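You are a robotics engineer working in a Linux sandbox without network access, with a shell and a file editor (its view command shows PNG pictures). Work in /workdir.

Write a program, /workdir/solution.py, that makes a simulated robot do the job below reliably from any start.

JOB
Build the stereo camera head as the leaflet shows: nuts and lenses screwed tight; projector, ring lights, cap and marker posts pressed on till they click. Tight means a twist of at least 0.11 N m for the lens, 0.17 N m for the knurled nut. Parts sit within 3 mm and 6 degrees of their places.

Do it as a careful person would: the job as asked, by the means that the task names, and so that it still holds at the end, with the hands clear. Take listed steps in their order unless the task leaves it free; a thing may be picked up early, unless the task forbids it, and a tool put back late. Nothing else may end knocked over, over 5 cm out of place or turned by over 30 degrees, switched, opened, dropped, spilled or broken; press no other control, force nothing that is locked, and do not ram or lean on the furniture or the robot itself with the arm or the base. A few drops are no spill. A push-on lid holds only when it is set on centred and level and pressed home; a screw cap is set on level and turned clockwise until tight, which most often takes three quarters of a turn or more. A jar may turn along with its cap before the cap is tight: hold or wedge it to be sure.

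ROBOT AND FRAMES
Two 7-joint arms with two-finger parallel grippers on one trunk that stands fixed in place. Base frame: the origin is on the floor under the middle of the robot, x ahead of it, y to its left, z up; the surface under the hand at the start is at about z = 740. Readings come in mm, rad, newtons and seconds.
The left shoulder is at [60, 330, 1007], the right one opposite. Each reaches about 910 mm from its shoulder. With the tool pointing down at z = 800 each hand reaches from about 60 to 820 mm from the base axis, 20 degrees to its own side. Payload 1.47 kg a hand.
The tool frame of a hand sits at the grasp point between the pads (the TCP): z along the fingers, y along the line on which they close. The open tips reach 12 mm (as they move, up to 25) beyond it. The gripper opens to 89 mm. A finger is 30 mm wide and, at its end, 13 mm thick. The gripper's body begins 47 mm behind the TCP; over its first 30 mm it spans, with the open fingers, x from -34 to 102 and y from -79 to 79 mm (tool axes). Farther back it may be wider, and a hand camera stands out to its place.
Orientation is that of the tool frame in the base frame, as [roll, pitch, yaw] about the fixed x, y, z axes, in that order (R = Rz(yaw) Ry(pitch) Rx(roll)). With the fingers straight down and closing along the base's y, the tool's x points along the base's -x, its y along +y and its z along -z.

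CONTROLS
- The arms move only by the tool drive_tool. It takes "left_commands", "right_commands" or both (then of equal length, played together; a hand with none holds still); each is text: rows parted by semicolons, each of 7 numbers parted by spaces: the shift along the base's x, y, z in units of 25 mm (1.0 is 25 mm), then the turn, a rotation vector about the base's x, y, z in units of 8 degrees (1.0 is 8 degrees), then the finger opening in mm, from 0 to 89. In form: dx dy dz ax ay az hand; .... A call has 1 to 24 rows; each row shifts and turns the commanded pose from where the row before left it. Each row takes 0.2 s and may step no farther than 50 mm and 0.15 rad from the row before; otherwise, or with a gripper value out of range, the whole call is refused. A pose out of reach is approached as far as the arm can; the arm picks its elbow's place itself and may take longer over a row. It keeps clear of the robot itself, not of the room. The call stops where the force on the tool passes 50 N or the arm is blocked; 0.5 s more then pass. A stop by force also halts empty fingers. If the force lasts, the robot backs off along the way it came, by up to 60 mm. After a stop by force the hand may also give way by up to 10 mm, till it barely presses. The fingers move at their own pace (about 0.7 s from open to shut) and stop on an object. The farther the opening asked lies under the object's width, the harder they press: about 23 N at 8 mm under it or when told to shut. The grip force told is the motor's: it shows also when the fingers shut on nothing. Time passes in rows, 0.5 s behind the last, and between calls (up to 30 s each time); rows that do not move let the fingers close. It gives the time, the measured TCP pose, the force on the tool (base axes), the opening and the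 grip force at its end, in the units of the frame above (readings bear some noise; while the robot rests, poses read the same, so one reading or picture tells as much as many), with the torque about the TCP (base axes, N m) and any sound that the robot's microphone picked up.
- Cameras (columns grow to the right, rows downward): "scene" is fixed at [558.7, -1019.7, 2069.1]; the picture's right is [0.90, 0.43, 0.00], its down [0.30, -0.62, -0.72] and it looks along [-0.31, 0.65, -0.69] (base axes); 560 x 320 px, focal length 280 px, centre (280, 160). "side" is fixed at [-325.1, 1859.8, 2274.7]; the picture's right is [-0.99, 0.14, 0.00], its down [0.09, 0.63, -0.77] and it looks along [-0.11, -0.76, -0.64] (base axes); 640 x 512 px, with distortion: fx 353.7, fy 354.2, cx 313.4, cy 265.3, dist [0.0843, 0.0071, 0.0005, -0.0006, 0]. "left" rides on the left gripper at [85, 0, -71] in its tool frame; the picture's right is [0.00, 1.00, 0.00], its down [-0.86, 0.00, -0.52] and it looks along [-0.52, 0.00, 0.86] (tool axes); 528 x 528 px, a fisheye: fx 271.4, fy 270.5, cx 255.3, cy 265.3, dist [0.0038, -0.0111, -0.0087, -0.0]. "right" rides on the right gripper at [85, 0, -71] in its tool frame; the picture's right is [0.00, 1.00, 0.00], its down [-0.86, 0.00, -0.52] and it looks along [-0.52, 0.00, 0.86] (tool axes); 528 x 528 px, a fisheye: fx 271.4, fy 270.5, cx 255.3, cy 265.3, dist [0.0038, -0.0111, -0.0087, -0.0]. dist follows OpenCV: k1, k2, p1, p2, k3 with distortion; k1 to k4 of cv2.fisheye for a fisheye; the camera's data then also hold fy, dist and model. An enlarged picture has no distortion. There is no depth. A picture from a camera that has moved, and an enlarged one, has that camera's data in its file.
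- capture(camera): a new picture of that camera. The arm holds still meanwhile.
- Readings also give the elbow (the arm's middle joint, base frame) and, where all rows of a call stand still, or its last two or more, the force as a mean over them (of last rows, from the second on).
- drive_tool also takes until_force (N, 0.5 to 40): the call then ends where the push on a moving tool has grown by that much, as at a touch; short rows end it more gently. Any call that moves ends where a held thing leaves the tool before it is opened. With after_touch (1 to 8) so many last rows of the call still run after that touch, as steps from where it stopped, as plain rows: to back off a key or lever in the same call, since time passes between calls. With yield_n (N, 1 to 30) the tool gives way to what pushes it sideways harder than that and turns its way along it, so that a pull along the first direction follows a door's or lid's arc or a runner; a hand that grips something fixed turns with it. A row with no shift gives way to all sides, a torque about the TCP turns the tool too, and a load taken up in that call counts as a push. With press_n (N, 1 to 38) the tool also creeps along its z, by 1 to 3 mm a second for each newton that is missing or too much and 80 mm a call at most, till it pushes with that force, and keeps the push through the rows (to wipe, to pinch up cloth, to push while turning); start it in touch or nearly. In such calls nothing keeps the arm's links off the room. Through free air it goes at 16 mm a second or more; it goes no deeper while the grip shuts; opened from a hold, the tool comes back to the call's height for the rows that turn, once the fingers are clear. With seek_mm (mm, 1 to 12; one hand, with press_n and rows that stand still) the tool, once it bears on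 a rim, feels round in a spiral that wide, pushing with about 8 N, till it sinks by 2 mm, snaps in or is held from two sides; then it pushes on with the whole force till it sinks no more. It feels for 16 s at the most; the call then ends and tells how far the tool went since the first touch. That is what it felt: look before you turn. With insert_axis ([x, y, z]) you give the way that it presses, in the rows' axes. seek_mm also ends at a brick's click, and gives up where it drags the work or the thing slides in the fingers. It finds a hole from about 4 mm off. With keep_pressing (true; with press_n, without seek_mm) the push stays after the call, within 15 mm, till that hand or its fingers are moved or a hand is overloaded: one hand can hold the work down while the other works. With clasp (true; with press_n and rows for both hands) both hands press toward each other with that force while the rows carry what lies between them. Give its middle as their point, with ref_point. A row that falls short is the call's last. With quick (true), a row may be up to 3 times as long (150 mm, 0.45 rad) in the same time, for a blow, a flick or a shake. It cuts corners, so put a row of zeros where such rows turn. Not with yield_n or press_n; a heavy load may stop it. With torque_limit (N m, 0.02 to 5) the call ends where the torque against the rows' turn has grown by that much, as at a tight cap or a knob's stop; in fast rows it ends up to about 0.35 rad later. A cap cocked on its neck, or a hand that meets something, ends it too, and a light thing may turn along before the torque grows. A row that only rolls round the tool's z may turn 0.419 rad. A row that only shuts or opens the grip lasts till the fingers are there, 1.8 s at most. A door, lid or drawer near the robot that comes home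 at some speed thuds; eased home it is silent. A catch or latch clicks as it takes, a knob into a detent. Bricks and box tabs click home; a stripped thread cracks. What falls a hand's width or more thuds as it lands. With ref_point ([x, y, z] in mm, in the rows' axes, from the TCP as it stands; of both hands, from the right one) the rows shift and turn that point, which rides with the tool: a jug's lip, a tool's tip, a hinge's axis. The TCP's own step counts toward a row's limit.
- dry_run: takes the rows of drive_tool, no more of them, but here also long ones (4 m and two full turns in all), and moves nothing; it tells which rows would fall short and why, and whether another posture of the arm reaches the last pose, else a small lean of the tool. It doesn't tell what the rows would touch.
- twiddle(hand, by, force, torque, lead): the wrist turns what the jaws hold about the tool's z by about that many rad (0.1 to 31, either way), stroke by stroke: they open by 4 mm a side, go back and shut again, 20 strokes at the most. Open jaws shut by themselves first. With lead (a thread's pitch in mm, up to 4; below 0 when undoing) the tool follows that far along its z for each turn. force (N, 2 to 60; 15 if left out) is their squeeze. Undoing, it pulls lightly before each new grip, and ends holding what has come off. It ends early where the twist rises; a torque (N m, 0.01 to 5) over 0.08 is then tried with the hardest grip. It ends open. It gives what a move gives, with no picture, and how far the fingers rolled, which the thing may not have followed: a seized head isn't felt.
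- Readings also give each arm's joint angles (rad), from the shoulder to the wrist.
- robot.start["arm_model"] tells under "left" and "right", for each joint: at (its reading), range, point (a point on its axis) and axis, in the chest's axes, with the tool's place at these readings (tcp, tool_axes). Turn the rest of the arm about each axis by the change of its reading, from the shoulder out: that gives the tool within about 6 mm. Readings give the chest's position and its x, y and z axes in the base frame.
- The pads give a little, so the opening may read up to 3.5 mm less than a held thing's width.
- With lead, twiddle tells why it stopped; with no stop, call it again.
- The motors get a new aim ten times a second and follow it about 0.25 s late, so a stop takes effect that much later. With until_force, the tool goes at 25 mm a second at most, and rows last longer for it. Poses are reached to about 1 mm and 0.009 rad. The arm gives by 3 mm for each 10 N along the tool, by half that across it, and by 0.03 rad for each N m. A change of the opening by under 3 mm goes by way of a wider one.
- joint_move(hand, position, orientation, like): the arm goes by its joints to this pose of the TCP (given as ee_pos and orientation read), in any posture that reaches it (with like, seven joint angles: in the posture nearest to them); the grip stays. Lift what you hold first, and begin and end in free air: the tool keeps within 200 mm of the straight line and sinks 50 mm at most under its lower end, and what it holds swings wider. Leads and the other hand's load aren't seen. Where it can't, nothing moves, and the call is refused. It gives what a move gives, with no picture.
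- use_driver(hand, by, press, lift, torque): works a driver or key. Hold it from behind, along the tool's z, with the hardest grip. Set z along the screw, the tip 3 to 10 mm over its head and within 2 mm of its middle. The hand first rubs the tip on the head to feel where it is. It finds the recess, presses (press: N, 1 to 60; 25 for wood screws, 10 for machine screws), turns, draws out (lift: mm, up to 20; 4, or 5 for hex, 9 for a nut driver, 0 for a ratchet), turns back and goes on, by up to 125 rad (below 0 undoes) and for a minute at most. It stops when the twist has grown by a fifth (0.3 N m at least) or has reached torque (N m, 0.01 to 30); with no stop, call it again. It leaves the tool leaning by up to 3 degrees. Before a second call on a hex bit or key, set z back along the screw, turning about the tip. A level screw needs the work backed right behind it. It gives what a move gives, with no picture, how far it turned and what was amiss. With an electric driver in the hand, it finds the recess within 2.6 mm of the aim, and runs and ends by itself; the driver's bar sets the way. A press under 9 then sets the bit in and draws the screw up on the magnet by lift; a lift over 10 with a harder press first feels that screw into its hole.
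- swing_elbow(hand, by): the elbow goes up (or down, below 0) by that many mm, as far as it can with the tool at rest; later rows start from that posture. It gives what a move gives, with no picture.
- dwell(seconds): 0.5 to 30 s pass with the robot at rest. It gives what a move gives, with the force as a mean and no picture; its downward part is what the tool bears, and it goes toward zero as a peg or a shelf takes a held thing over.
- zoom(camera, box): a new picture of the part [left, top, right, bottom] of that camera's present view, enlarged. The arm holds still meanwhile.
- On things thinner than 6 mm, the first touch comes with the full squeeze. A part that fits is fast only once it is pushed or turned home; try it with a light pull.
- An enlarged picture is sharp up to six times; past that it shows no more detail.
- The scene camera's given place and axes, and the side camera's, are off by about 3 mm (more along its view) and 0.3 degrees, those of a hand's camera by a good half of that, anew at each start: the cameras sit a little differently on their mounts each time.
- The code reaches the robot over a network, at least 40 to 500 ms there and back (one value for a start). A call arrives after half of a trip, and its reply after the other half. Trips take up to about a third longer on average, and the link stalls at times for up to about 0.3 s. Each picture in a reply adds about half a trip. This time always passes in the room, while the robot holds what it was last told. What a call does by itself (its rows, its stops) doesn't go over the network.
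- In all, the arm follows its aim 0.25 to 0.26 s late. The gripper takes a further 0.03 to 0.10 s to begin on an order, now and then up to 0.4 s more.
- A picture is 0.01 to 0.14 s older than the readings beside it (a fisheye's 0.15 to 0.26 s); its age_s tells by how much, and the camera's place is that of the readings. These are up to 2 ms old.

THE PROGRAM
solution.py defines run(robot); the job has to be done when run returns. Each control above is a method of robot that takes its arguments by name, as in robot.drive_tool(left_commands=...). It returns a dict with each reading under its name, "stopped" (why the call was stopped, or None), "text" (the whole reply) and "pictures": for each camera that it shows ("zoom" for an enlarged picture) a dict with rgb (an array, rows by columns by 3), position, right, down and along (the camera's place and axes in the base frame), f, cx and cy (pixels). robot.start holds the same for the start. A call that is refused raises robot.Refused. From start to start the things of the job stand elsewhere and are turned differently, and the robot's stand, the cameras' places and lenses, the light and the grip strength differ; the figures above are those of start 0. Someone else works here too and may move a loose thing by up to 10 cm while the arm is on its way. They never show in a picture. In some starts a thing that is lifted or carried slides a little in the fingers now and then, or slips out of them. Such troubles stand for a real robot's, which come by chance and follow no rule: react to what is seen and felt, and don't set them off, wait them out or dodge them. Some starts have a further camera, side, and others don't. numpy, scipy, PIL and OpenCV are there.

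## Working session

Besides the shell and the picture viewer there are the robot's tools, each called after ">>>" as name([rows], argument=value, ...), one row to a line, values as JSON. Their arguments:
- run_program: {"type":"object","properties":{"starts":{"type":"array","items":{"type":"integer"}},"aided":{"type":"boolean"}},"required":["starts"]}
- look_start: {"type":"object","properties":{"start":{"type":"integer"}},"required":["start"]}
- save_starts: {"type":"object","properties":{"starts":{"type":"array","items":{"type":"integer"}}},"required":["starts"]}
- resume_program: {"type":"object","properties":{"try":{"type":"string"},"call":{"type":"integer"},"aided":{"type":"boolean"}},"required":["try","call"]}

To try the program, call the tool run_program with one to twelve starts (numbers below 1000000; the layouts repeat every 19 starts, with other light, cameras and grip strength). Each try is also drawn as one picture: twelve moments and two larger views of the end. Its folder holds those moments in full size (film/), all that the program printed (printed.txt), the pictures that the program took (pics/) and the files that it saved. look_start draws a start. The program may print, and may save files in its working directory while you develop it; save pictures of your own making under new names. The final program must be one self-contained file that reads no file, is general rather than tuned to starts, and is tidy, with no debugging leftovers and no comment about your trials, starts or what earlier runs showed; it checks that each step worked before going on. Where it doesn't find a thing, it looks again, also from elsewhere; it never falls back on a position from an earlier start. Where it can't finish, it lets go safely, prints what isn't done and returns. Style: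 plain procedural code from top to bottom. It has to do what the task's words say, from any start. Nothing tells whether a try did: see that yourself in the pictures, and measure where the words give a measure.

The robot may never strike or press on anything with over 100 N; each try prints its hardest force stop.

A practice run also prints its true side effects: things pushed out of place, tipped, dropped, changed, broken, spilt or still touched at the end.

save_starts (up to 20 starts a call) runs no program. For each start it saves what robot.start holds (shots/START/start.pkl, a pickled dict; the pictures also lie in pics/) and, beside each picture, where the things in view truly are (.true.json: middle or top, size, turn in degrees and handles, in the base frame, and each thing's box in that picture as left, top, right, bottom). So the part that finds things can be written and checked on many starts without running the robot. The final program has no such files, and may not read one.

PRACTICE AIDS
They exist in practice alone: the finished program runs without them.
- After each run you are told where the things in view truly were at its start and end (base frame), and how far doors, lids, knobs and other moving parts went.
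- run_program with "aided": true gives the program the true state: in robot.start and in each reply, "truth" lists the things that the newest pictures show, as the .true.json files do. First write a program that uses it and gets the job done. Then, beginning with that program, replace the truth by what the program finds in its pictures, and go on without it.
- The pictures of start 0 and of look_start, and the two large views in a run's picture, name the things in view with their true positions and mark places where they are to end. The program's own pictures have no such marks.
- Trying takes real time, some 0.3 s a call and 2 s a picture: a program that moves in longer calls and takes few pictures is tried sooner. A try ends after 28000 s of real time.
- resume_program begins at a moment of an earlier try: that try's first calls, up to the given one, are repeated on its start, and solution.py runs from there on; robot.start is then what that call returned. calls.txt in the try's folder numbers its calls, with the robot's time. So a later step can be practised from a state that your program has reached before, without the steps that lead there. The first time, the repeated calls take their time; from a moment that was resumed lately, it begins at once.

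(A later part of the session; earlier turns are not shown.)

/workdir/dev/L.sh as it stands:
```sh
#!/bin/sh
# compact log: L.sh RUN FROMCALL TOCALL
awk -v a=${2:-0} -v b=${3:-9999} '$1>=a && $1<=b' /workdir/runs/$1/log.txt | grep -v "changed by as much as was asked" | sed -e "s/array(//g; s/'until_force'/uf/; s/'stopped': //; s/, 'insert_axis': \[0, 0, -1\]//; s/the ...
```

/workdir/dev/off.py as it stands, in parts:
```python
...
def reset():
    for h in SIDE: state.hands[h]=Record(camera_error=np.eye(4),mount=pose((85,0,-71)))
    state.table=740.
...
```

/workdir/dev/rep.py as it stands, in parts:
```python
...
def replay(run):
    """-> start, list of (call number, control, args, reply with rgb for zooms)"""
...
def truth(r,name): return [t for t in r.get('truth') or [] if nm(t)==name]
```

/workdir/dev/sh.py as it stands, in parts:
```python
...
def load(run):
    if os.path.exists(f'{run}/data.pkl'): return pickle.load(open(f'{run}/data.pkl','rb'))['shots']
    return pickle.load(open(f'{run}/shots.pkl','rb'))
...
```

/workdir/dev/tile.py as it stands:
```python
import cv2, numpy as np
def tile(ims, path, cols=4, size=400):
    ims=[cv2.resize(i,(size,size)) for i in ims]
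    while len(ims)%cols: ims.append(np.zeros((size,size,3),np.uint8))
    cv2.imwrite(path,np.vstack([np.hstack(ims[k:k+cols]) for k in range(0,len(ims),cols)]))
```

```bash
cd /workdir; sed -n 790,1160p src/b_head.py; cat dev/diag.py; cat dev/ed.py
```

```text
    planned = thing.pose
    top = apply(thing.pose, part_points(thing.name))[:, 2].max()
    over = top + 5 - apply(thing.pose @ grip.pose, hand_points(plan.opening))[:, 2].min()
    make_way_for(hand)
    travel(hand, withdrawn(thing.pose @ grip.pose, over + 25), plan.opening)
    for height in (over, 3):
        measure_thing(hand, thing)
        if apart(planned, thing.pose) > 8:
            raise Trouble(f"the {thing.name} has moved")
        if drive(hand, withdrawn(thing.pose @ grip.pose, height), stride=4, until_force=5):
            raise Trouble(f"the fingers met something on their way to the {thing.name}")
    drive(hand, thing.pose @ grip.pose, stride=2, until_force=5)
    set_fingers(hand, grip.width - 10)
    if not -4.5 < gap_of(hand) - grip.width < 2.5:
        set_fingers(hand, plan.opening)
        raise Trouble(f"the fingers did not get the {thing.name}")
    miss = apply(np.linalg.inv(tool_pose(hand)), (thing.pose @ grip.pose)[:3, 3])
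    state.hands[hand].load = Record(thing=thing, hold=pose(miss * (1, 0, 1)) @ np.linalg.inv(grip.pose))


def tool_for(hand, place):
    """The tool pose that brings the held part to this place."""
    return place @ np.linalg.inv(state.hands[hand].load.hold)


def held_pose(hand):
    return tool_pose(hand) @ state.hands[hand].load.hold


def measure_load(hand, view):
    """Measures how the part sits in the fingers, where it may have slid down and tilted."""
    load = state.hands[hand].load
    spec = KINDS[load.thing.name]
    starts = [raised(held_pose(hand), -sunk) for sunk in (0, 2.5, 5, 7.5, 10)]
    for leeway in (leeway_of(0.15, 1.5, 4, 3, 4, 3), leeway_of(4, 1.5, 4, 5, 8, 3)):
        place, score = best_fit(spec.shape, starts, view, leeway, 3.0, enough=0.75,
                                axes=turn("z", yaw_of(tool_pose(hand))), pivot=UP * spec.hold[0])
        if score > 0.55:
            load.hold = np.linalg.inv(tool_pose(hand)) @ place
            return
    raise Trouble(f"the {load.thing.name} hangs askew in the fingers")


def let_go(hand, opening):
    arm = state.hands[hand]
    if arm.load:
        arm.load.thing.pose, arm.load = held_pose(hand), None
    set_fingers(hand, opening)
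    drive(hand, raised(arm.aim, 30), stride=10)


def set_down(hand, place, opening):
    """Stands the held part on the table."""
    travel(hand, raised(tool_for(hand, place), 20))
    drive(hand, raised(tool_for(hand, place), -4), stride=2, until_force=3)
    let_go(hand, opening)


def drag(thing):
    """Draws a part that can't be gripped toward free room, with shut fingertips pressed on it."""
    points, middle = apply(thing.pose, part_points(thing.name)), middle_of(KINDS[thing.name], thing.pose)
    top = points[np.linalg.norm((points - middle)[:, :2], axis=1) < 16, 2].max()
    maps, options = height_maps(thing), []
    for cos, sin in zip(*round_trip(16)):
        way = np.array([cos, sin, 0])
        clutter = np.mean([height_at(maps[0], points + step * way) for step in (15, 30, 45, 60)]) - state.table
        outside = max(abs(middle[0] + 48 * cos - state.body[0, 3]) - 160, 0)
        for hand, yaw in product(SIDE, range(0, 360, 30)):
            tool = pose((*middle[:2], top + tip_reach(0)), fingers_down(yaw))
            cost = sum(strain(hand, place) + crowding(place, 0, maps)[0] for place in (tool, shifted(tool, 48 * way)))
            options.append((cost + 20 * clutter + 5 * outside, hand, tool, way))
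    cost, hand, tool, way = min(options, key=lambda option: option[0])
    if cost == np.inf:
        raise Trouble(f"there is no way to get at the {thing.name}")
    make_way_for(hand)
    travel(hand, raised(tool, 20), 0)
    drive(hand, raised(tool, -12), stride=2, until_force=2)
    drive(hand, shifted(state.hands[hand].aim, 48 * way), stride=2.05, press_n=4)
    drive(hand, raised(state.hands[hand].aim, 40), stride=10)
    thing.pose = shifted(thing.pose, 45 * way)


def pull_plate_closer(thing):
    """Rakes the plate toward the robot with leaning fingertips if it lies too far out."""
    hand = nearer_hand(thing.pose[:3, 3])
    outward = thing.pose[:3, 0] * np.sign(thing.pose[0, 0])
    upright = pose(thing.pose[:3, 3] + UP * 50, fingers_down(0))
    heights, pull = height_map(thing, 8), 0
    while spare_reach(hand, shifted(upright, -pull * outward)) < 45 and pull < 120:
        ahead = shifted(thing.pose, -(pull + 22) * outward)
        if room_under(part_points(thing.name), ahead, heights) < -2:
            break
        pull += 4
    if pull < 15:
        return
    attitude = fingers_down(np.degrees(np.arctan2(-outward[1], -outward[0])), 35)

    def rake(beyond):
        edge = thing.pose[:3, 3] * (1, 1, 0) + (29 + beyond) * outward + UP * (state.table + 2)
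        return pose(edge - attitude @ (-15, 0, tip_reach(70)), attitude)

    make_way_for(hand)
    travel(hand, raised(rake(16), 50), 70)
    for height in (18, 0):
        measure_thing(hand, thing)
        drive(hand, raised(rake(16), height), stride=3, until_force=4)
    start = tool_pose(hand)
    drive(hand, rake(4 - pull), stride=5, until_force=12)
    thing.pose = shifted(thing.pose, -outward * max(apart(start, tool_pose(hand)) - 12, 0))
    drive(hand, shifted(state.hands[hand].aim, 5 * outward + 45 * UP), stride=10)
    measure_thing(hand, thing)


# ------------------------------------------------------------------ building

def aim_at_seat(hand, name, spot, turned):
    """Holds the part over its place and measures both in the same pictures. Gives the pose
    in which the part will be home."""
    spec = KINDS[name]
    hover = raised(tool_for(hand, seat_of(name, spot) @ turned), spec.rim - spec.seat + 20)
    if is_long(spec):
        beyond, before = (shifted(hover, (x, 0, 0)) for x in (65, -65))
        hover = beyond if spare_reach(hand, beyond) > 20 else before
    travel(hand, hover)
    rim = apply(seat_of(name, spot), (0, 0, spec.rim - spec.seat))
    view = wide = look(hand, rim, 140 if is_long(spec) else 115)
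    if not is_long(spec):
        view = look(hand, rim + UP * (6 + spec.size[2] / 2), 22 + max(spec.size[0], spec.size[2] / 2))
    measure_load(hand, view)
    in_hand = (spec.shape, held_pose(hand))
    measure_body(screened(wide, in_hand), assembly())
    seat = seat_of(name, spot)
    if spec.base:
        form, height = spec.base
        expected = state.body @ pose((*spot, height))
        view = screened(view, in_hand, (PLATE, seat_of("face plate", (0, 0))))
        place, score = best_fit(form, [expected], view, leeway_of(0.6, 0.6, 0, 0, 0, 0), 1.5)
        if score > 0.4:
            seat = shifted(seat, (place - expected)[:3, 3] * (1, 1, 0))
    return seat @ turned


def height_over(hand, home):
    return held_pose(hand)[2, 3] - home[2, 3]


def touch_down(hand, home):
    """Brings the held part just over the mouth of its place, and lowers it a little way or till
    it meets something. Gives its height over home then."""
    arm = state.hands[hand]
    spec = KINDS[arm.load.thing.name]
    drop = spec.rim - spec.seat
    over = raised(tool_for(hand, home), drop + 3.5)
    path = [raised(arm.aim, max(over[2, 3] - arm.aim[2, 3], 0)), over]
    for _ in range(3):
        if drive(hand, *path, stride=5, until_force=6) or apart(held_pose(hand), home) < 0.8:
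            break
        path = [over]
    if apart(held_pose(hand), home) > 4:
        raise Trouble("the hand does not get over the place")
    drive(hand, raised(over, -10.5), stride=1.5, until_force=3)
    return height_over(hand, home)


def enter(hand, home):
    """Sets the held part into the mouth of its place, feeling for it if it lands on the rim. A part
    with a thread sinks in so little that the rim's height is felt first, to tell the two apart."""
    spec = KINDS[state.hands[hand].load.thing.name]
    drop = spec.rim - spec.seat
    if spec.pitch:
        inside = np.clip(touch_down(hand, shifted(home, 4.5 * tool_pose(hand)[:3, 1])) - 0.55, drop - 2.5, drop + 3)
        tries = [(0, 0), (0, 0), *zip(*round_trip(6))]
        return any(touch_down(hand, shifted(home, (1.5 * x, 1.5 * y, 0))) < inside for x, y in tries)
    if touch_down(hand, home) > drop - 4:
        drive(hand, pause=2, press_n=6, seek_mm=3, insert_axis=[0, 0, -1])
    return height_over(hand, home) < drop - 4


def push_home(hand, home, gently=False):
    """Pushes the held part straight down, harder step by step, till it is home and has clicked, if it
    is one that clicks. One that bears the hardest push there has clicked unheard. Tells whether it is home."""
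    arm = state.hands[hand]
    spec = KINDS[arm.load.thing.name]
    for force in (4,) if gently else (6, 10, 14, 20, 27):
        if height_over(hand, home) < 1.5 and (state.clicked or not spec.clicks):
            return True
        if height_over(hand, home) > 9:
            drive(hand, raised(arm.aim, 6 - height_over(hand, home)), stride=3, until_force=force)
        drive(hand, raised(arm.aim, -max(height_over(hand, home), 0) - force / 3), stride=1.5, until_force=force)
    return state.clicked or not gently and abs(height_over(hand, home)) < 2


def roll(hand, clockwise, sink, opening):
    """Rows that turn the tool about the upright, in rad, and the pose in which they end."""
    aim = state.hands[hand].aim
    count = int(abs(clockwise) / 0.41) + 1
    rows = [row(np.divide(sink, count), -UP * clockwise / count, opening)] * count
    return rows, pose(aim[:3, 3] + sink, turn("z", -np.degrees(clockwise)) @ aim[:3, :3])


def screw_tight(hand, home, opening):
    """Runs the gripped part down its thread in long strokes and tightens it. Tells whether
    the twist that was asked for came up."""
    arm = state.hands[hand]
    spec = KINDS[arm.load.thing.name]
    axis, lowest = arm.aim[:3, 3].copy(), tool_for(hand, home)[2, 3]
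    load, arm.load = arm.load, None
    for _ in range(10):
        wound = SIDE[hand] * joints_of(hand)[6]
        axis[2] = max(axis[2] - spec.pitch * (wound + 2.9) / (2 * np.pi), lowest)
        rows, goal = roll(hand, wound + 2.9, axis - arm.aim[:3, 3], 0)
        if play(hand, rows, goal, torque_limit=0.55 * spec.torque):
            break
        wound = SIDE[hand] * joints_of(hand)[6]
        rows, goal = roll(hand, wound - 2.9, axis - arm.aim[:3, 3], opening)
        still = (0, 0, 0), (0, 0, 0)
        play(hand, [row(*still, opening), *rows, row(*still, 0)], goal)
        if abs(gap_of(hand) - 2 * spec.size[0]) > 4.5:
            raise Trouble(f"the {load.thing.name} left its thread")
    for _ in range(3):
        reply = call("twiddle", hand=hand, by=4, lead=spec.pitch, torque=spec.torque)
        arm.aim, arm.opening, arm.landings = tool_pose(hand), gap_of(hand), 1
        if reply["stopped"]:
            break
    load.thing.pose = pose((*arm.aim[:2, 3], home[2, 3]))
    return "rose to the torque" in str(reply["stopped"])


def fetch(name, spot):
    """Grips a loose part so that it can be set on its place. One that has fallen over, or that can't be
    brought there in one grip, is first stood on a free spot; one that can't be gripped is dragged free."""
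    spec, seat = KINDS[name], seat_of(name, spot)
    for number in range(5):
        astray = [thing for thing in known(name) if tilt(thing.pose) > 1 or thing.pose[2, 3] > state.table + 9]
        things = on_seat(name, spot) or astray[:1] or sorted(known(name), key=lambda thing: -spot[1] * thing.pose[1, 3])
        thing = things[0]
        if is_long(spec) and not astray:
            pull_plate_closer(thing)
        directly = tilt(thing.pose) < 25 or name in ("marker post", "face plate") or number > 1
        plan = directly and plan_move(things, [seat])
        if plan:
            take(plan)
            return plan
        plan = plan_move([thing], free_spots(thing))
        if plan:
            take(plan)
            set_down(plan.hand, plan.target, plan.release)
        else:
            drag(thing)
        forget(thing)
        if not examine(name, thing.pose):
            state.things.append(thing)
            raise Trouble(f"the {name} is not where it was put")
    raise Trouble(f"there is no way to grip the {name}")


def put_on(name, spot):
    """Brings a part to its place and starts it there; one without a thread is pushed home at once,
    unless it has to click and the hand leans too far for that."""
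    spec, plan = KINDS[name], fetch(name, spot)
    hand, turned = plan.hand, np.linalg.inv(seat_of(name, spot)) @ plan.target
    state.clicked = False
    for _ in range(4):
        home = aim_at_seat(hand, name, spot, turned)
        if enter(hand, home):
            plan.thing.fast = not spec.pitch and push_home(hand, home, spec.clicks and abs(plan.grip.lean) > 40)
            state.body = shifted(state.body, (held_pose(hand) - home)[:3, 3] * (1, 1, 0))
            let_go(hand, plan.release)
            return plan.thing
    raise Trouble(f"the {name} does not go into its place")


def fasten(thing, spot):
    """Grips a part that has been started on its place, and screws or pushes it home."""
    spec, home = KINDS[thing.name], seat_of(thing.name, spot)
    plan = plan_move([thing], [home], straight=bool(spec.pitch))
    if not plan:
        raise Trouble(f"there is no way to grip the {thing.name}")
    take(plan)
    if spec.pitch:
        thing.fast = screw_tight(plan.hand, home, plan.grip.width + 9)
    else:
        thing.fast = push_home(plan.hand, home)
    let_go(plan.hand, plan.opening)


def back_off():
    """Puts back whatever the hands hold and lifts them clear."""
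    for hand, arm in state.hands.items():
        if arm.load:
            opening = gap_of(hand) + 12
            try:
                set_down(hand, arm.load.thing.pose, opening)
            except Trouble:
                arm.load = None
                drive(hand, raised(arm.aim, -100), stride=3, until_force=3)
                let_go(hand, opening)
        elif arm.opening < gap_of(hand) - 3:
            let_go(hand, gap_of(hand) + 12)
        elif hand == state.worker:
            drive(hand, withdrawn(arm.aim, 30), stride=10)


def finish(thing, spot):
    """Looks at a part that has been started on its place, and works on it till it is seen to be home."""
    spec, turns = KINDS[thing.name], 0
    for _ in range(6):
        view = look(state.worker, middle_of(spec, seat_of(thing.name, spot)), max(90, spec.size[1]))
        height = inspect(view, thing, spot)
        if height is not None and thing.fast and height < 2:
            return thing
        if height is None or height > spec.rim - spec.seat + 1 or turns == 2 and not thing.fast:
            thing, turns = put_on(thing.name, spot), 0
        else:
            fasten(thing, spot)
            turns += 1
    raise Trouble(f"the {thing.name} does not get home")


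def install(name, spot):
    """One step of the leaflet, tried again after each trouble. Tells whether it is done."""
    for attempt in range(10):
        state.doubt = 12.0 * max(attempt - 1, 0)
        try:
            if (attempt or not known(name)) and not take_stock(name, spot):
                print(f"The {'body' if state.body is None else name} is nowhere to be seen.")
                return False
            forget(finish((on_seat(name, spot) or [put_on(name, spot)])[0], spot))
            state.built.append((name, spot))
            return True
        except Trouble as trouble:
            print(f"Trying again: {trouble}.")
            back_off()
    return False


def begin(robot):
    state.robot, state.reading = robot, dict(robot.start)
    state.body, state.built, state.things, state.fixtures = None, [], [], []
    for hand in SIDE:
        lens = robot.start["pictures"].get(hand) or robot.capture(camera=hand)["pictures"][hand]
        state.hands[hand] = Record(aim=tool_pose(hand), landings=1, opening=89, load=None, parked=False, lens=lens,
                                   mount=np.linalg.inv(tool_pose(hand)) @ camera_pose(lens), camera_error=np.eye(4))


def clear_hands():
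    """Parks both hands. One that is stopped on its way backs off and tries again."""
    for hand, _ in product(SIDE, range(3)):
        try:
            park(hand)
        except Trouble:
            state.worker = hand
            back_off()


def run(robot):
    begin(robot)
    try:
        clear_hands()
        for name, spot in STEPS:
            if not install(name, spot):
                break
        clear_hands()
    except Trouble as trouble:
        print(f"Stopping: {trouble}.")
    left_over = [name for name, _ in STEPS[len(state.built):]]
    print("Not done: " + ", ".join(left_over) + "." if left_over else "The stereo camera head is built.")


# ---- development only: logging against the truth
import pickle, time, traceback
LOG, REPLIES, TRUTH = [], [], {}
_N = {"stereo head body": "body", "dot projector": "projector", "diffuser cap": "cap", "knurled nut": "nut"}
np.set_printoptions(precision=1, suppress=True, linewidth=200)
def log(*a):
    LOG.append(f"{len(REPLIES):4d} {state.reading.get('clock', 0):5.0f} " + " ".join(str(x) for x in a))
    with open("log.txt", "a") as f: f.write(LOG[-1] + "\n")
def true_of(name, point):
    c = [t for t in state.reading.get("truth") or [] if _N.get(t["name"], t["name"]) == name]
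    if not c: return "-"
    t = min(c, key=lambda t: np.linalg.norm(np.subtract(t["centre"], point)))
    return f"true-est {np.subtract(t['centre'], point)} yaw {t['yaw']} tilt {t['tilt']}"
def wrap(name, after=None, before=None):
    inner = globals()[name]
    def outer(*a, **k):
        b = before(*a, **k) if before else None
        r = inner(*a, **k)
        if after: after(r, b, *a, **k)
        return r
    globals()[name] = outer
def _call(r, b, control, **k):
    pics = {c: {x: y for x, y in p.items() if x != "rgb"} for c, p in r.get("pictures", {}).items()}
    REPLIES.append((control, k, dict(r, pictures=pics)))
    extra = {x: str(v)[:70] for x, v in r.items() if v is not None and not x.startswith(("stopped in", "hardest", "stops so", "left_", "right_", "chest", "text", "pictures", "clock", "truth", "left joints", "right joints"))}
    if "stopped" in extra: extra["stopped"] = str(r["stopped"]).split("): ")[-1].split(";")[0][:60]
    h = "left" if "left_commands" in k or k.get("hand") == "left" else "right"
    if extra and control != "zoom": log("   ", control[:5], {x: v for x, v in k.items() if "commands" not in x and x != "hand"}, extra, r[h + "_ee_pos"], "F", r[h + "_contact_force"], "gap", r[h + "_finger_gap"])
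wrap("call", _call)
SCORE = [0]
def _bf(r, b, *a, **k): SCORE[0] = round(float(r[1]), 2)
wrap("best_fit", _bf)
def _lk(r, b, *a, **k): SCORE[0] = round(float(r), 2)
wrap("likeness", _lk)
wrap("install", None, lambda name, spot: STEP.__setitem__(0, name) or log("==", name, spot))
wrap("take_stock", lambda r, b, *a: log("stock", [(t.name[:4], t.pose[:2, 3].round().astype(int).tolist(), round(tilt(t.pose))) for t in state.things] if len(state.built) else len(state.things), "body", state.body[:3, 3], round(heading(state.body), 1)))
wrap("calibrate", lambda r, b, *a: log("cameras", [twist_to(np.eye(4), h.camera_error) * [1, 1, 1, 57.3, 57.3, 57.3] for h in state.hands.values()]))
wrap("plan_move", lambda r, b, *a, **k: log("plan", r and (r.hand, round(r.cost), tuple(x if isinstance(x, str) else float(x) for x in r.grip.family), "tilt", round(tilt(r.thing.pose)), round(tilt(r.target)), "at", r.thing.pose[:3, 3], "yaw", round(yaw_of(r.thing.pose @ r.grip.pose)), "->", round(yaw_of(r.target @ r.grip.pose)), r.opening, r.release)))
wrap("measure_thing", lambda r, b, hand, t: log("  thing", SCORE[0], "moved", t.pose[:3, 3] - b[:3, 3], true_of(t.name, middle_of(KINDS[t.name], t.pose))), lambda hand, t: t.pose)
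wrap("measure_body", lambda r, b, v, f: log("  body", SCORE[0], "moved", state.body[:3, 3] - b[:3, 3], round(heading(state.body), 2), true_of("body", state.body[:3, 3] + UP * 27)), lambda v, f: state.body)
def _ml(r, b, hand, v):
    l = state.hands[hand].load; d = tool_pose(hand) @ b
    log("  load", SCORE[0], "slid", held_pose(hand)[:3, 3] - d[:3, 3], np.degrees(turn_between(d, held_pose(hand))), true_of(l.thing.name, middle_of(KINDS[l.thing.name], held_pose(hand))))
wrap("measure_load", _ml, lambda hand, v: state.hands[hand].load.hold)
wrap("aim_at_seat", lambda r, b, hand, name, spot, turned: log("  seat", SCORE[0], "shift", (r - seat_of(name, spot))[:2, 3]))
HOME = [None]
def _rel(hand): return held_pose(hand)[:3, 3] - HOME[0][:3, 3]
def _drive(r, b, hand, *p, **k):
    if HOME[0] is not None and state.hands[hand].load: log("     rel", _rel(hand), round(tilt(held_pose(hand)), 1), "stop" if r else "", {x: v for x, v in k.items() if x in ("until_force", "press_n")})
wrap("drive", _drive)
def _home(hand, home, *a): HOME[0] = home
def _done(tag):
    def f(r, b, *a): HOME[0] = None; log("  " + tag, r)
    return f
wrap("enter", _done("entered"), _home)
wrap("push_home", _done("pushed"), _home)
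wrap("park", lambda r, b, hand: b[0] or abs(b[1]) < 1.5 and abs(joints_of(hand)[0]) < 0.8 or log("  parked", hand, "J1", b[1], "->", joints_of(hand)[:3]), lambda hand: (state.hands[hand].parked, joints_of(hand)[0]))
wrap("look_on_seat", lambda r, b, *a: log("  on seat?", r))
CASES = []
def _truths(name): return [(t["centre"], t["tilt"]) for t in state.reading.get("truth") or [] if _N.get(t["name"], t["name"]) == name]
def _case(what, name, search, feet):
    CASES.append(dict(what=what, name=name, call=len(REPLIES), count=len(search.views), area=search.area, feet=feet, things=[(x.name, x.pose) for x in state.things], body=state.body, fixtures=[("leaflet" if f is LEAFLET else "rack", p) for f, p in state.fixtures], errors={k: a.camera_error for k, a in state.hands.items()}, built=list(state.built)))
    pickle.dump(CASES, open("cases.pkl", "wb"))
def _hunt(r, b, name, search, feet):
    _case("hunt", name, search, feet)
    if search.area[1] - search.area[0] > 50: log("  hunt", name, np.array(search.area), [(round(float(s), 2), middle_of(KINDS[name], p).round().astype(int).tolist(), round(tilt(p))) for s, p in r[:5]], "truth", _truths(name), "cpu", round(time.process_time() - b))
wrap("hunt", _hunt, lambda *a: time.process_time())
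wrap("best_pose", lambda r, b, name, search, guess: log("  examined", name, round(float(r[0]), 2), middle_of(KINDS[name], r[1]), "tilt", round(tilt(r[1])), true_of(name, middle_of(KINDS[name], r[1])), "cpu", round(time.process_time() - b)), lambda *a: time.process_time())
wrap("drag", lambda r, b, t: log("  dragged", b[:3, 3], t.pose[:3, 3], _truths(t.name)), lambda t: t.pose)
wrap("set_down", lambda r, b, hand, place, opening: log("  set down", place[:3, 3], round(tilt(place))))
wrap("note_fixtures", lambda r, b, s: b or log("  leaflet", [(p[:2, 3], round(heading(p))) for f, p in state.fixtures if f is LEAFLET]), lambda s: len(state.fixtures))
STEP = [None]
def _bo():
    HOME[0] = None
    log("!! back off", traceback.format_exc().strip().split("\n")[-1][19:], "score", SCORE[0], [(t["centre"], t["tilt"]) for t in state.reading.get("truth") or [] if _N.get(t["name"], t["name"]) == STEP[0]])
wrap("back_off", None, _bo)
wrap("screw_tight", lambda r, b, *a: log("  tight", r, "calls", len(REPLIES) - b), lambda *a: len(REPLIES))
wrap("inspect", lambda r, b, v, t, spot: log("  inspect", SCORE[0], "height", r and round(r, 1), "off", (t.pose - seat_of(t.name, spot))[:2, 3], true_of(t.name, middle_of(KINDS[t.name], t.pose))))
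wrap("pull_plate_closer", lambda r, b, t: log("  raked", t.pose[:3, 3] - b[:3, 3], round(heading(t.pose) - heading(b), 1)), lambda t: t.pose)
_run = run
def run(robot):
    t0 = time.process_time()
    try:
        _run(robot)
        T = [t for c in ("scene",) for t in robot.capture(camera=c).get("truth") or []]
        log("truth", [(t["name"][:9], t["centre"], t["yaw"], t["tilt"]) for t in T])
    finally:
        log("end", "built", len(state.built), "cpu", round(time.process_time() - t0))
        pickle.dump((dict(robot.start, pictures={c: {x: y for x, y in p.items() if x != "rgb"} for c, p in robot.start["pictures"].items()}), REPLIES), open("replies.pkl", "wb"))
A,B,D='/workdir/src/a_head.py','/workdir/src/b_head.py','/workdir/dev/diag.py'
def sub(path, old, new):
    s=open(path).read(); assert s.count(old)==1,(s.count(old),old); open(path,'w').write(s.replace(old,new))
```

```bash
cd /workdir; ls; ls tries 2>/dev/null | tail -15; cat dev/M.sh; cat dev/rep.py; cat dev/t36.py; cat dev/t39.py
```

```text
__pycache__
build.sh
dev
pics
runs
shots
solution.py
src
start0
v
#!/bin/sh
/workdir/dev/L.sh "$@" | grep -v " rel \| body 0\| seat \|  thing 0\| thing 0\| load 0\|inspect\|entered True\|pushed True\|the force on\|twidd\| stock \|it sank and\|raked \[0. 0. 0\|parked\|snap\|tight True\|torque_limit" | sed -e 's/np.float64//g'
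exec(open('/workdir/dev/off.py').read())
import json,os
def replay(run):
    """-> start, list of (call number, control, args, reply with rgb for zooms)"""
    d=f'/workdir/runs/{run}'
    start,R=pickle.load(open(d+'/replies.pkl','rb'))
    files=sorted(glob.glob(d+'/pics/*_zoom.png'),key=lambda f:int(os.path.basename(f).split('_')[0])); k=0; out=[]; last=dict(start)
    for n,(c,a,r) in enumerate(R,1):
        r={**{x:y for x,y in last.items() if x.startswith(('left_','right_'))},**r}; last=r
        if c=='zoom':
            r['file']=files[k]; k+=1
        out.append((n,c,a,r))
    return start,out
def toolof(r,h): return pose(r[h+'_ee_pos'],Rotation.from_euler('xyz',r[h+'_orientation']).as_matrix())
def viewof(a,r):
    h=a['camera']; p=dict(r['pictures']['zoom']); p['rgb']=cv2.imread(r['file'])[:,:,::-1]
    return make_view(h,p,[(shape(boxes=hand_boxes(r[h+'_finger_gap'])[:6]),toolof(r,h))])
def truth(r,name): return [t for t in r.get('truth') or [] if nm(t)==name]
exec(open('/workdir/dev/rep.py').read())
import multiprocessing as mp
def setup(run,c,R):
    reset(); state.reading={'chest position':[0,0,1007.]}
    for h in SIDE: state.hands[h].camera_error=c['errors'][h]; state.hands[h].mount=pose((85,0,-71))
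    state.body=c['body']; state.built=c['built']; state.fixtures=[(LEAFLET if f=='leaflet' else RACK,p) for f,p in c['fixtures']]
    state.things=[Record(name=n,pose=p,fast=False) for n,p in c['things']]
    Z=[(a,r) for n,k,a,r in R if k=='zoom' and n<=c['call']][-c['count']:]
    return new_search([viewof(a,r) for a,r in Z],c['area'],COARSE),[(t['centre'],t['tilt']) for t in truth(Z[-1][1],c['name'])]
def job(a):
    run,call=a
    start,R=replay(run); c=[c for c in pickle.load(open(f'/workdir/runs/{run}/cases.pkl','rb')) if c['call']==call][0]
    S,T=setup(run,c,R); t0=time.time(); r=hunt(c['name'],S,c['feet']); spec=KINDS[c['name']]
    return f"{a} {c['name']} {time.time()-t0:.0f}s {T}\n   "+' '.join(str((round(float(s),2),middle_of(spec,p).round().astype(int).tolist(),round(tilt(p)),round(share_buried(spec,p),2))) for s,p in r[:4])
if __name__=='__main__':
    A=[tuple(x.split(':')) for x in sys.argv[1:]]; A=[('026_start'+r,int(c)) for r,c in A]
    with mp.Pool(2) as P:
        for r in P.imap(job,A): print(r.replace('np.float64',''),flush=True)
exec(open('/workdir/dev/t36.py').read().split('def job')[0])
run='027_start199'
start,R=replay(run); C=pickle.load(open(f'/workdir/runs/{run}/cases.pkl','rb'))
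ims=[]
for call in (488,587,866):
    c=[c for c in C if c['call']==call][0]
    S,T=setup(run,c,R); spec=KINDS[c['name']]
    r=hunt(c['name'],S,c['feet'])
    print(call,T)
    for s,p in r[:3]:
        V=[screened(v,*pieces_near(p)) for v in S.views]
        print('  ',round(s,2),middle_of(spec,p),round(tilt(p)),'like',likeness(spec.shape,p,V),'col',colour_match(spec.shape,p,V),'bur',share_buried(spec,p))
    p=r[0][1]
    for v in S.views:
        v=screened(v,*pieces_near(p)); im=draw(v,[(spec.shape,p)],2); u=(project(v,middle_of(spec,p))*2).astype(int)
        im=cv2.getRectSubPix(im,(560,560),(float(u[0]),float(u[1]))); ims.append(im)
tile(ims,'/workdir/v/a.png',3,500)
```

```bash
cd /workdir; export OMP_NUM_THREADS=1 OPENBLAS_NUM_THREADS=1; ls runs | grep 028; cat > dev/t45.py <<'E'
import pickle,glob,numpy as np,collections
# gap and grip force after closing on a part
for d in sorted(glob.glob('/workdir/runs/028_*')):
    try: s,R=pickle.load(open(d+'/replies.pkl','rb'))
    except Exception as e: print(d,e); continue
    out=collections.OrderedDict()
    for c,a,r in R:
        if c!='drive_tool': continue
        h='left' if 'left_commands' in a else 'right'
        rows=a[h+'_commands'].split(';')
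        v=[float(x) for x in rows[-1].split()]
        if len(rows)==1 and not any(v[:6]) and r[h+'_finger_force']>3:
            out.setdefault(round(v[6]+10,1),[]).append((round(r[h+'_finger_gap']-v[6]-10,1),round(r[h+'_finger_force'])))
    print(d[-3:],{k:v[:2] for k,v in sorted(out.items())})
E
python3 dev/t45.py
```

```text
028_start210
028_start211
028_start213
028_start215
028_start219
028_start220
028_start227
028_start228
028_start231
028_start237
028_start242
028_start245
210 {24.8: [(-0.8, 23), (-0.7, 22)], 32.0: [(-0.1, 24)], 36.0: [(-0.2, 25), (0.0, 26)], 58.0: [(0.0, 27)]}
211 {19.0: [(-0.8, 24), (-1.3, 20)], 24.8: [(-0.1, 26), (-0.7, 23)], 29.0: [(-0.6, 26)], 32.0: [(-0.2, 23), (-0.1, 25)], 36.0: [(-0.2, 25), (0.2, 26)], 54.0: [(0.1, 26), (0.1, 26)], 58.0: [(0.1, 26), (0.1, 27)]}
213 {19.0: [(-0.9, 20), (-1.1, 20)], 24.8: [(-0.9, 22), (-0.7, 25)], 29.0: [(-0.4, 25)], 32.0: [(-0.1, 24), (-0.4, 24)], 36.0: [(0.2, 25), (0.0, 26)], 54.0: [(-0.1, 26), (-0.2, 26)], 58.0: [(0.2, 26)]}
215 {19.0: [(-0.9, 20), (-0.3, 22)], 24.8: [(-1.1, 22), (0.0, 27)], 26.0: [(-0.3, 24)], 29.0: [(-0.2, 26)], 32.0: [(-0.8, 24), (-0.1, 25)], 36.0: [(0.2, 26), (-0.1, 25)], 54.0: [(-0.7, 25), (-0.9, 23)], 58.0: [(0.2, 27)]}
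219 {19.0: [(-1.2, 22), (-1.1, 21)], 24.8: [(-0.1, 25), (-0.9, 24)], 29.0: [(-0.7, 25)], 32.0: [(-0.1, 24), (-0.1, 26)], 36.0: [(0.3, 26), (0.0, 26)], 54.0: [(-1.1, 24), (-0.5, 25)], 58.0: [(0.0, 27)]}
220 {19.0: [(-0.9, 21), (-0.7, 20)], 24.8: [(0.1, 23), (0.1, 24)], 29.0: [(-0.6, 24)], 32.0: [(-0.3, 24), (-0.6, 24)], 36.0: [(0.0, 24), (-0.1, 25)], 54.0: [(-2.3, 27), (-0.1, 25)], 58.0: [(-0.2, 26)]}
227 {19.0: [(-1.1, 18), (-0.3, 16)], 24.8: [(-0.1, 20), (-0.9, 17)], 29.0: [(-0.4, 18)], 32.0: [(0.2, 18), (-0.1, 19)], 36.0: [(-0.2, 19), (0.1, 19)], 54.0: [(0.0, 19), (0.2, 19)], 58.0: [(-0.1, 20)]}
228 {19.0: [(-1.2, 19), (-1.4, 20)], 24.8: [(-0.2, 24), (-0.5, 25)], 29.0: [(-0.2, 26)], 32.0: [(-0.6, 24), (-0.3, 25)], 36.0: [(0.2, 25), (0.0, 26)], 54.0: [(0.0, 25), (0.3, 25)], 58.0: [(0.0, 26)]}
231 {19.0: [(-1.0, 19), (-1.1, 24)], 24.8: [(-0.1, 25), (0.1, 25)], 29.0: [(0.1, 25)], 32.0: [(0.3, 24), (0.0, 25)], 36.0: [(-0.1, 25), (-0.2, 25)], 54.0: [(-1.1, 24), (0.2, 26)], 58.0: [(0.0, 26)]}
/workdir/runs/028_start237 [Errno 2] No such file or directory: '/workdir/runs/028_start237/replies.pkl'
242 {19.0: [(-1.0, 19), (-1.1, 20)], 24.8: [(-0.2, 25), (0.2, 25)], 29.0: [(-0.6, 26)], 32.0: [(0.1, 24), (0.1, 25)], 36.0: [(0.2, 25), (0.0, 26)], 54.0: [(-1.1, 23), (0.1, 25)], 58.0: [(0.2, 27)]}
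245 {24.8: [(-0.5, 19), (-1.2, 19)], 26.0: [(0.3, 20)], 29.0: [(-0.2, 19)], 32.0: [(-0.5, 17), (-0.6, 20)], 36.0: [(0.2, 20), (0.0, 19)], 58.0: [(0.1, 20), (0.1, 20)]}
```

```bash
cd /workdir; export OMP_NUM_THREADS=1 OPENBLAS_NUM_THREADS=1; cat dev/off.py; cat > dev/t46.py <<'E'
exec(open('/workdir/dev/rep.py').read())
ims=[]
for run in ('028_start210','028_start211','028_start213'):
    start,R=replay(run); reset()
    Z=[(a,r) for n,k,a,r in R if k=='zoom'][:8]
    b=truth(Z[0][1],'body') or truth(Z[4][1],'body'); print(run,b[0]['centre'],b[0]['yaw'])
    for k in (2,6):
        ims.append(cv2.imread(Z[k][1]['file']))
print([i.shape for i in ims])
tile(ims,'/workdir/v/a.png',2,640)
E
python3 dev/t46.py
```

```text
import sys,pickle,time,glob; sys.path.insert(0,'/workdir/dev')
exec(open('/workdir/src/a_head.py').read()+open('/workdir/src/b_head.py').read())
from tile import tile
NAME={"stereo head body":"body","dot projector":"projector","diffuser cap":"cap","knurled nut":"nut"}
def nm(t): return NAME.get(t['name'],t['name'])
def reset():
    for h in SIDE: state.hands[h]=Record(camera_error=np.eye(4),mount=pose((85,0,-71)))
    state.table=740.
def tool(s): return pose(s['pose'][0],Rotation.from_euler('xyz',s['pose'][1]).as_matrix())
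def mk(s): return make_view(s['hand'],s['pic'],[(shape(boxes=hand_boxes(s['gap'])[:6]),tool(s))])
def data(r): return pickle.load(open(r+'/data.pkl','rb'))
def truths(D):
    T={}
    for t in D['start']['truth']+[t for s in D['shots'][:8] for t in s['truth']]:
        if nm(t) in KINDS: T[(nm(t),tuple(t['centre']))]=t
    return list(T.values())
def tpose(t):
    n=nm(t); return pose((t['centre'][0],t['centre'][1],748 if n=='marker post' else 740),turn('z',t['yaw']+90))
def draw(view,items,k=1):
    im=cv2.resize(np.clip(view.image[:,:,::-1],0,255).astype(np.uint8),None,fx=k,fy=k)
    for form,place in items:
        p,a,m,c=edge_misfits(view,form,place,0.7)
        for u,w in zip(project(view,p),c): cv2.circle(im,tuple(np.round(((u+.5)*k-.5)*16).astype(int)),20,(0,255,0) if w>.5 else (0,0,255),-1,cv2.LINE_AA,4)
    return im
RUNS=[f'/workdir/runs/019_start{n}' for n in (4,6,7,8,9,10,11,12,15)]
def calibrated(r):
    D=data(r); V=[mk(s) for s in D['shots']]; T=truths(D); reset()
    tb=tpose([t for t in T if nm(t)=='body'][0])
    b=fit_cameras([V[i] for i in list(range(8))+[8,9,10,12,13,14]],shifted(tb,(1,-1,0)))
    return D,V,T,b,tb
np.set_printoptions(precision=2,suppress=True,linewidth=200)
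028_start210 [545.0, -10.0, 767.0] -90.0
028_start211 [495.0, -110.0, 767.0] -90.0
028_start213 [445.0, 90.0, 767.0] -90.0
[(528, 528, 3), (528, 528, 3), (528, 528, 3), (528, 528, 3), (528, 528, 3), (528, 528, 3)]
```

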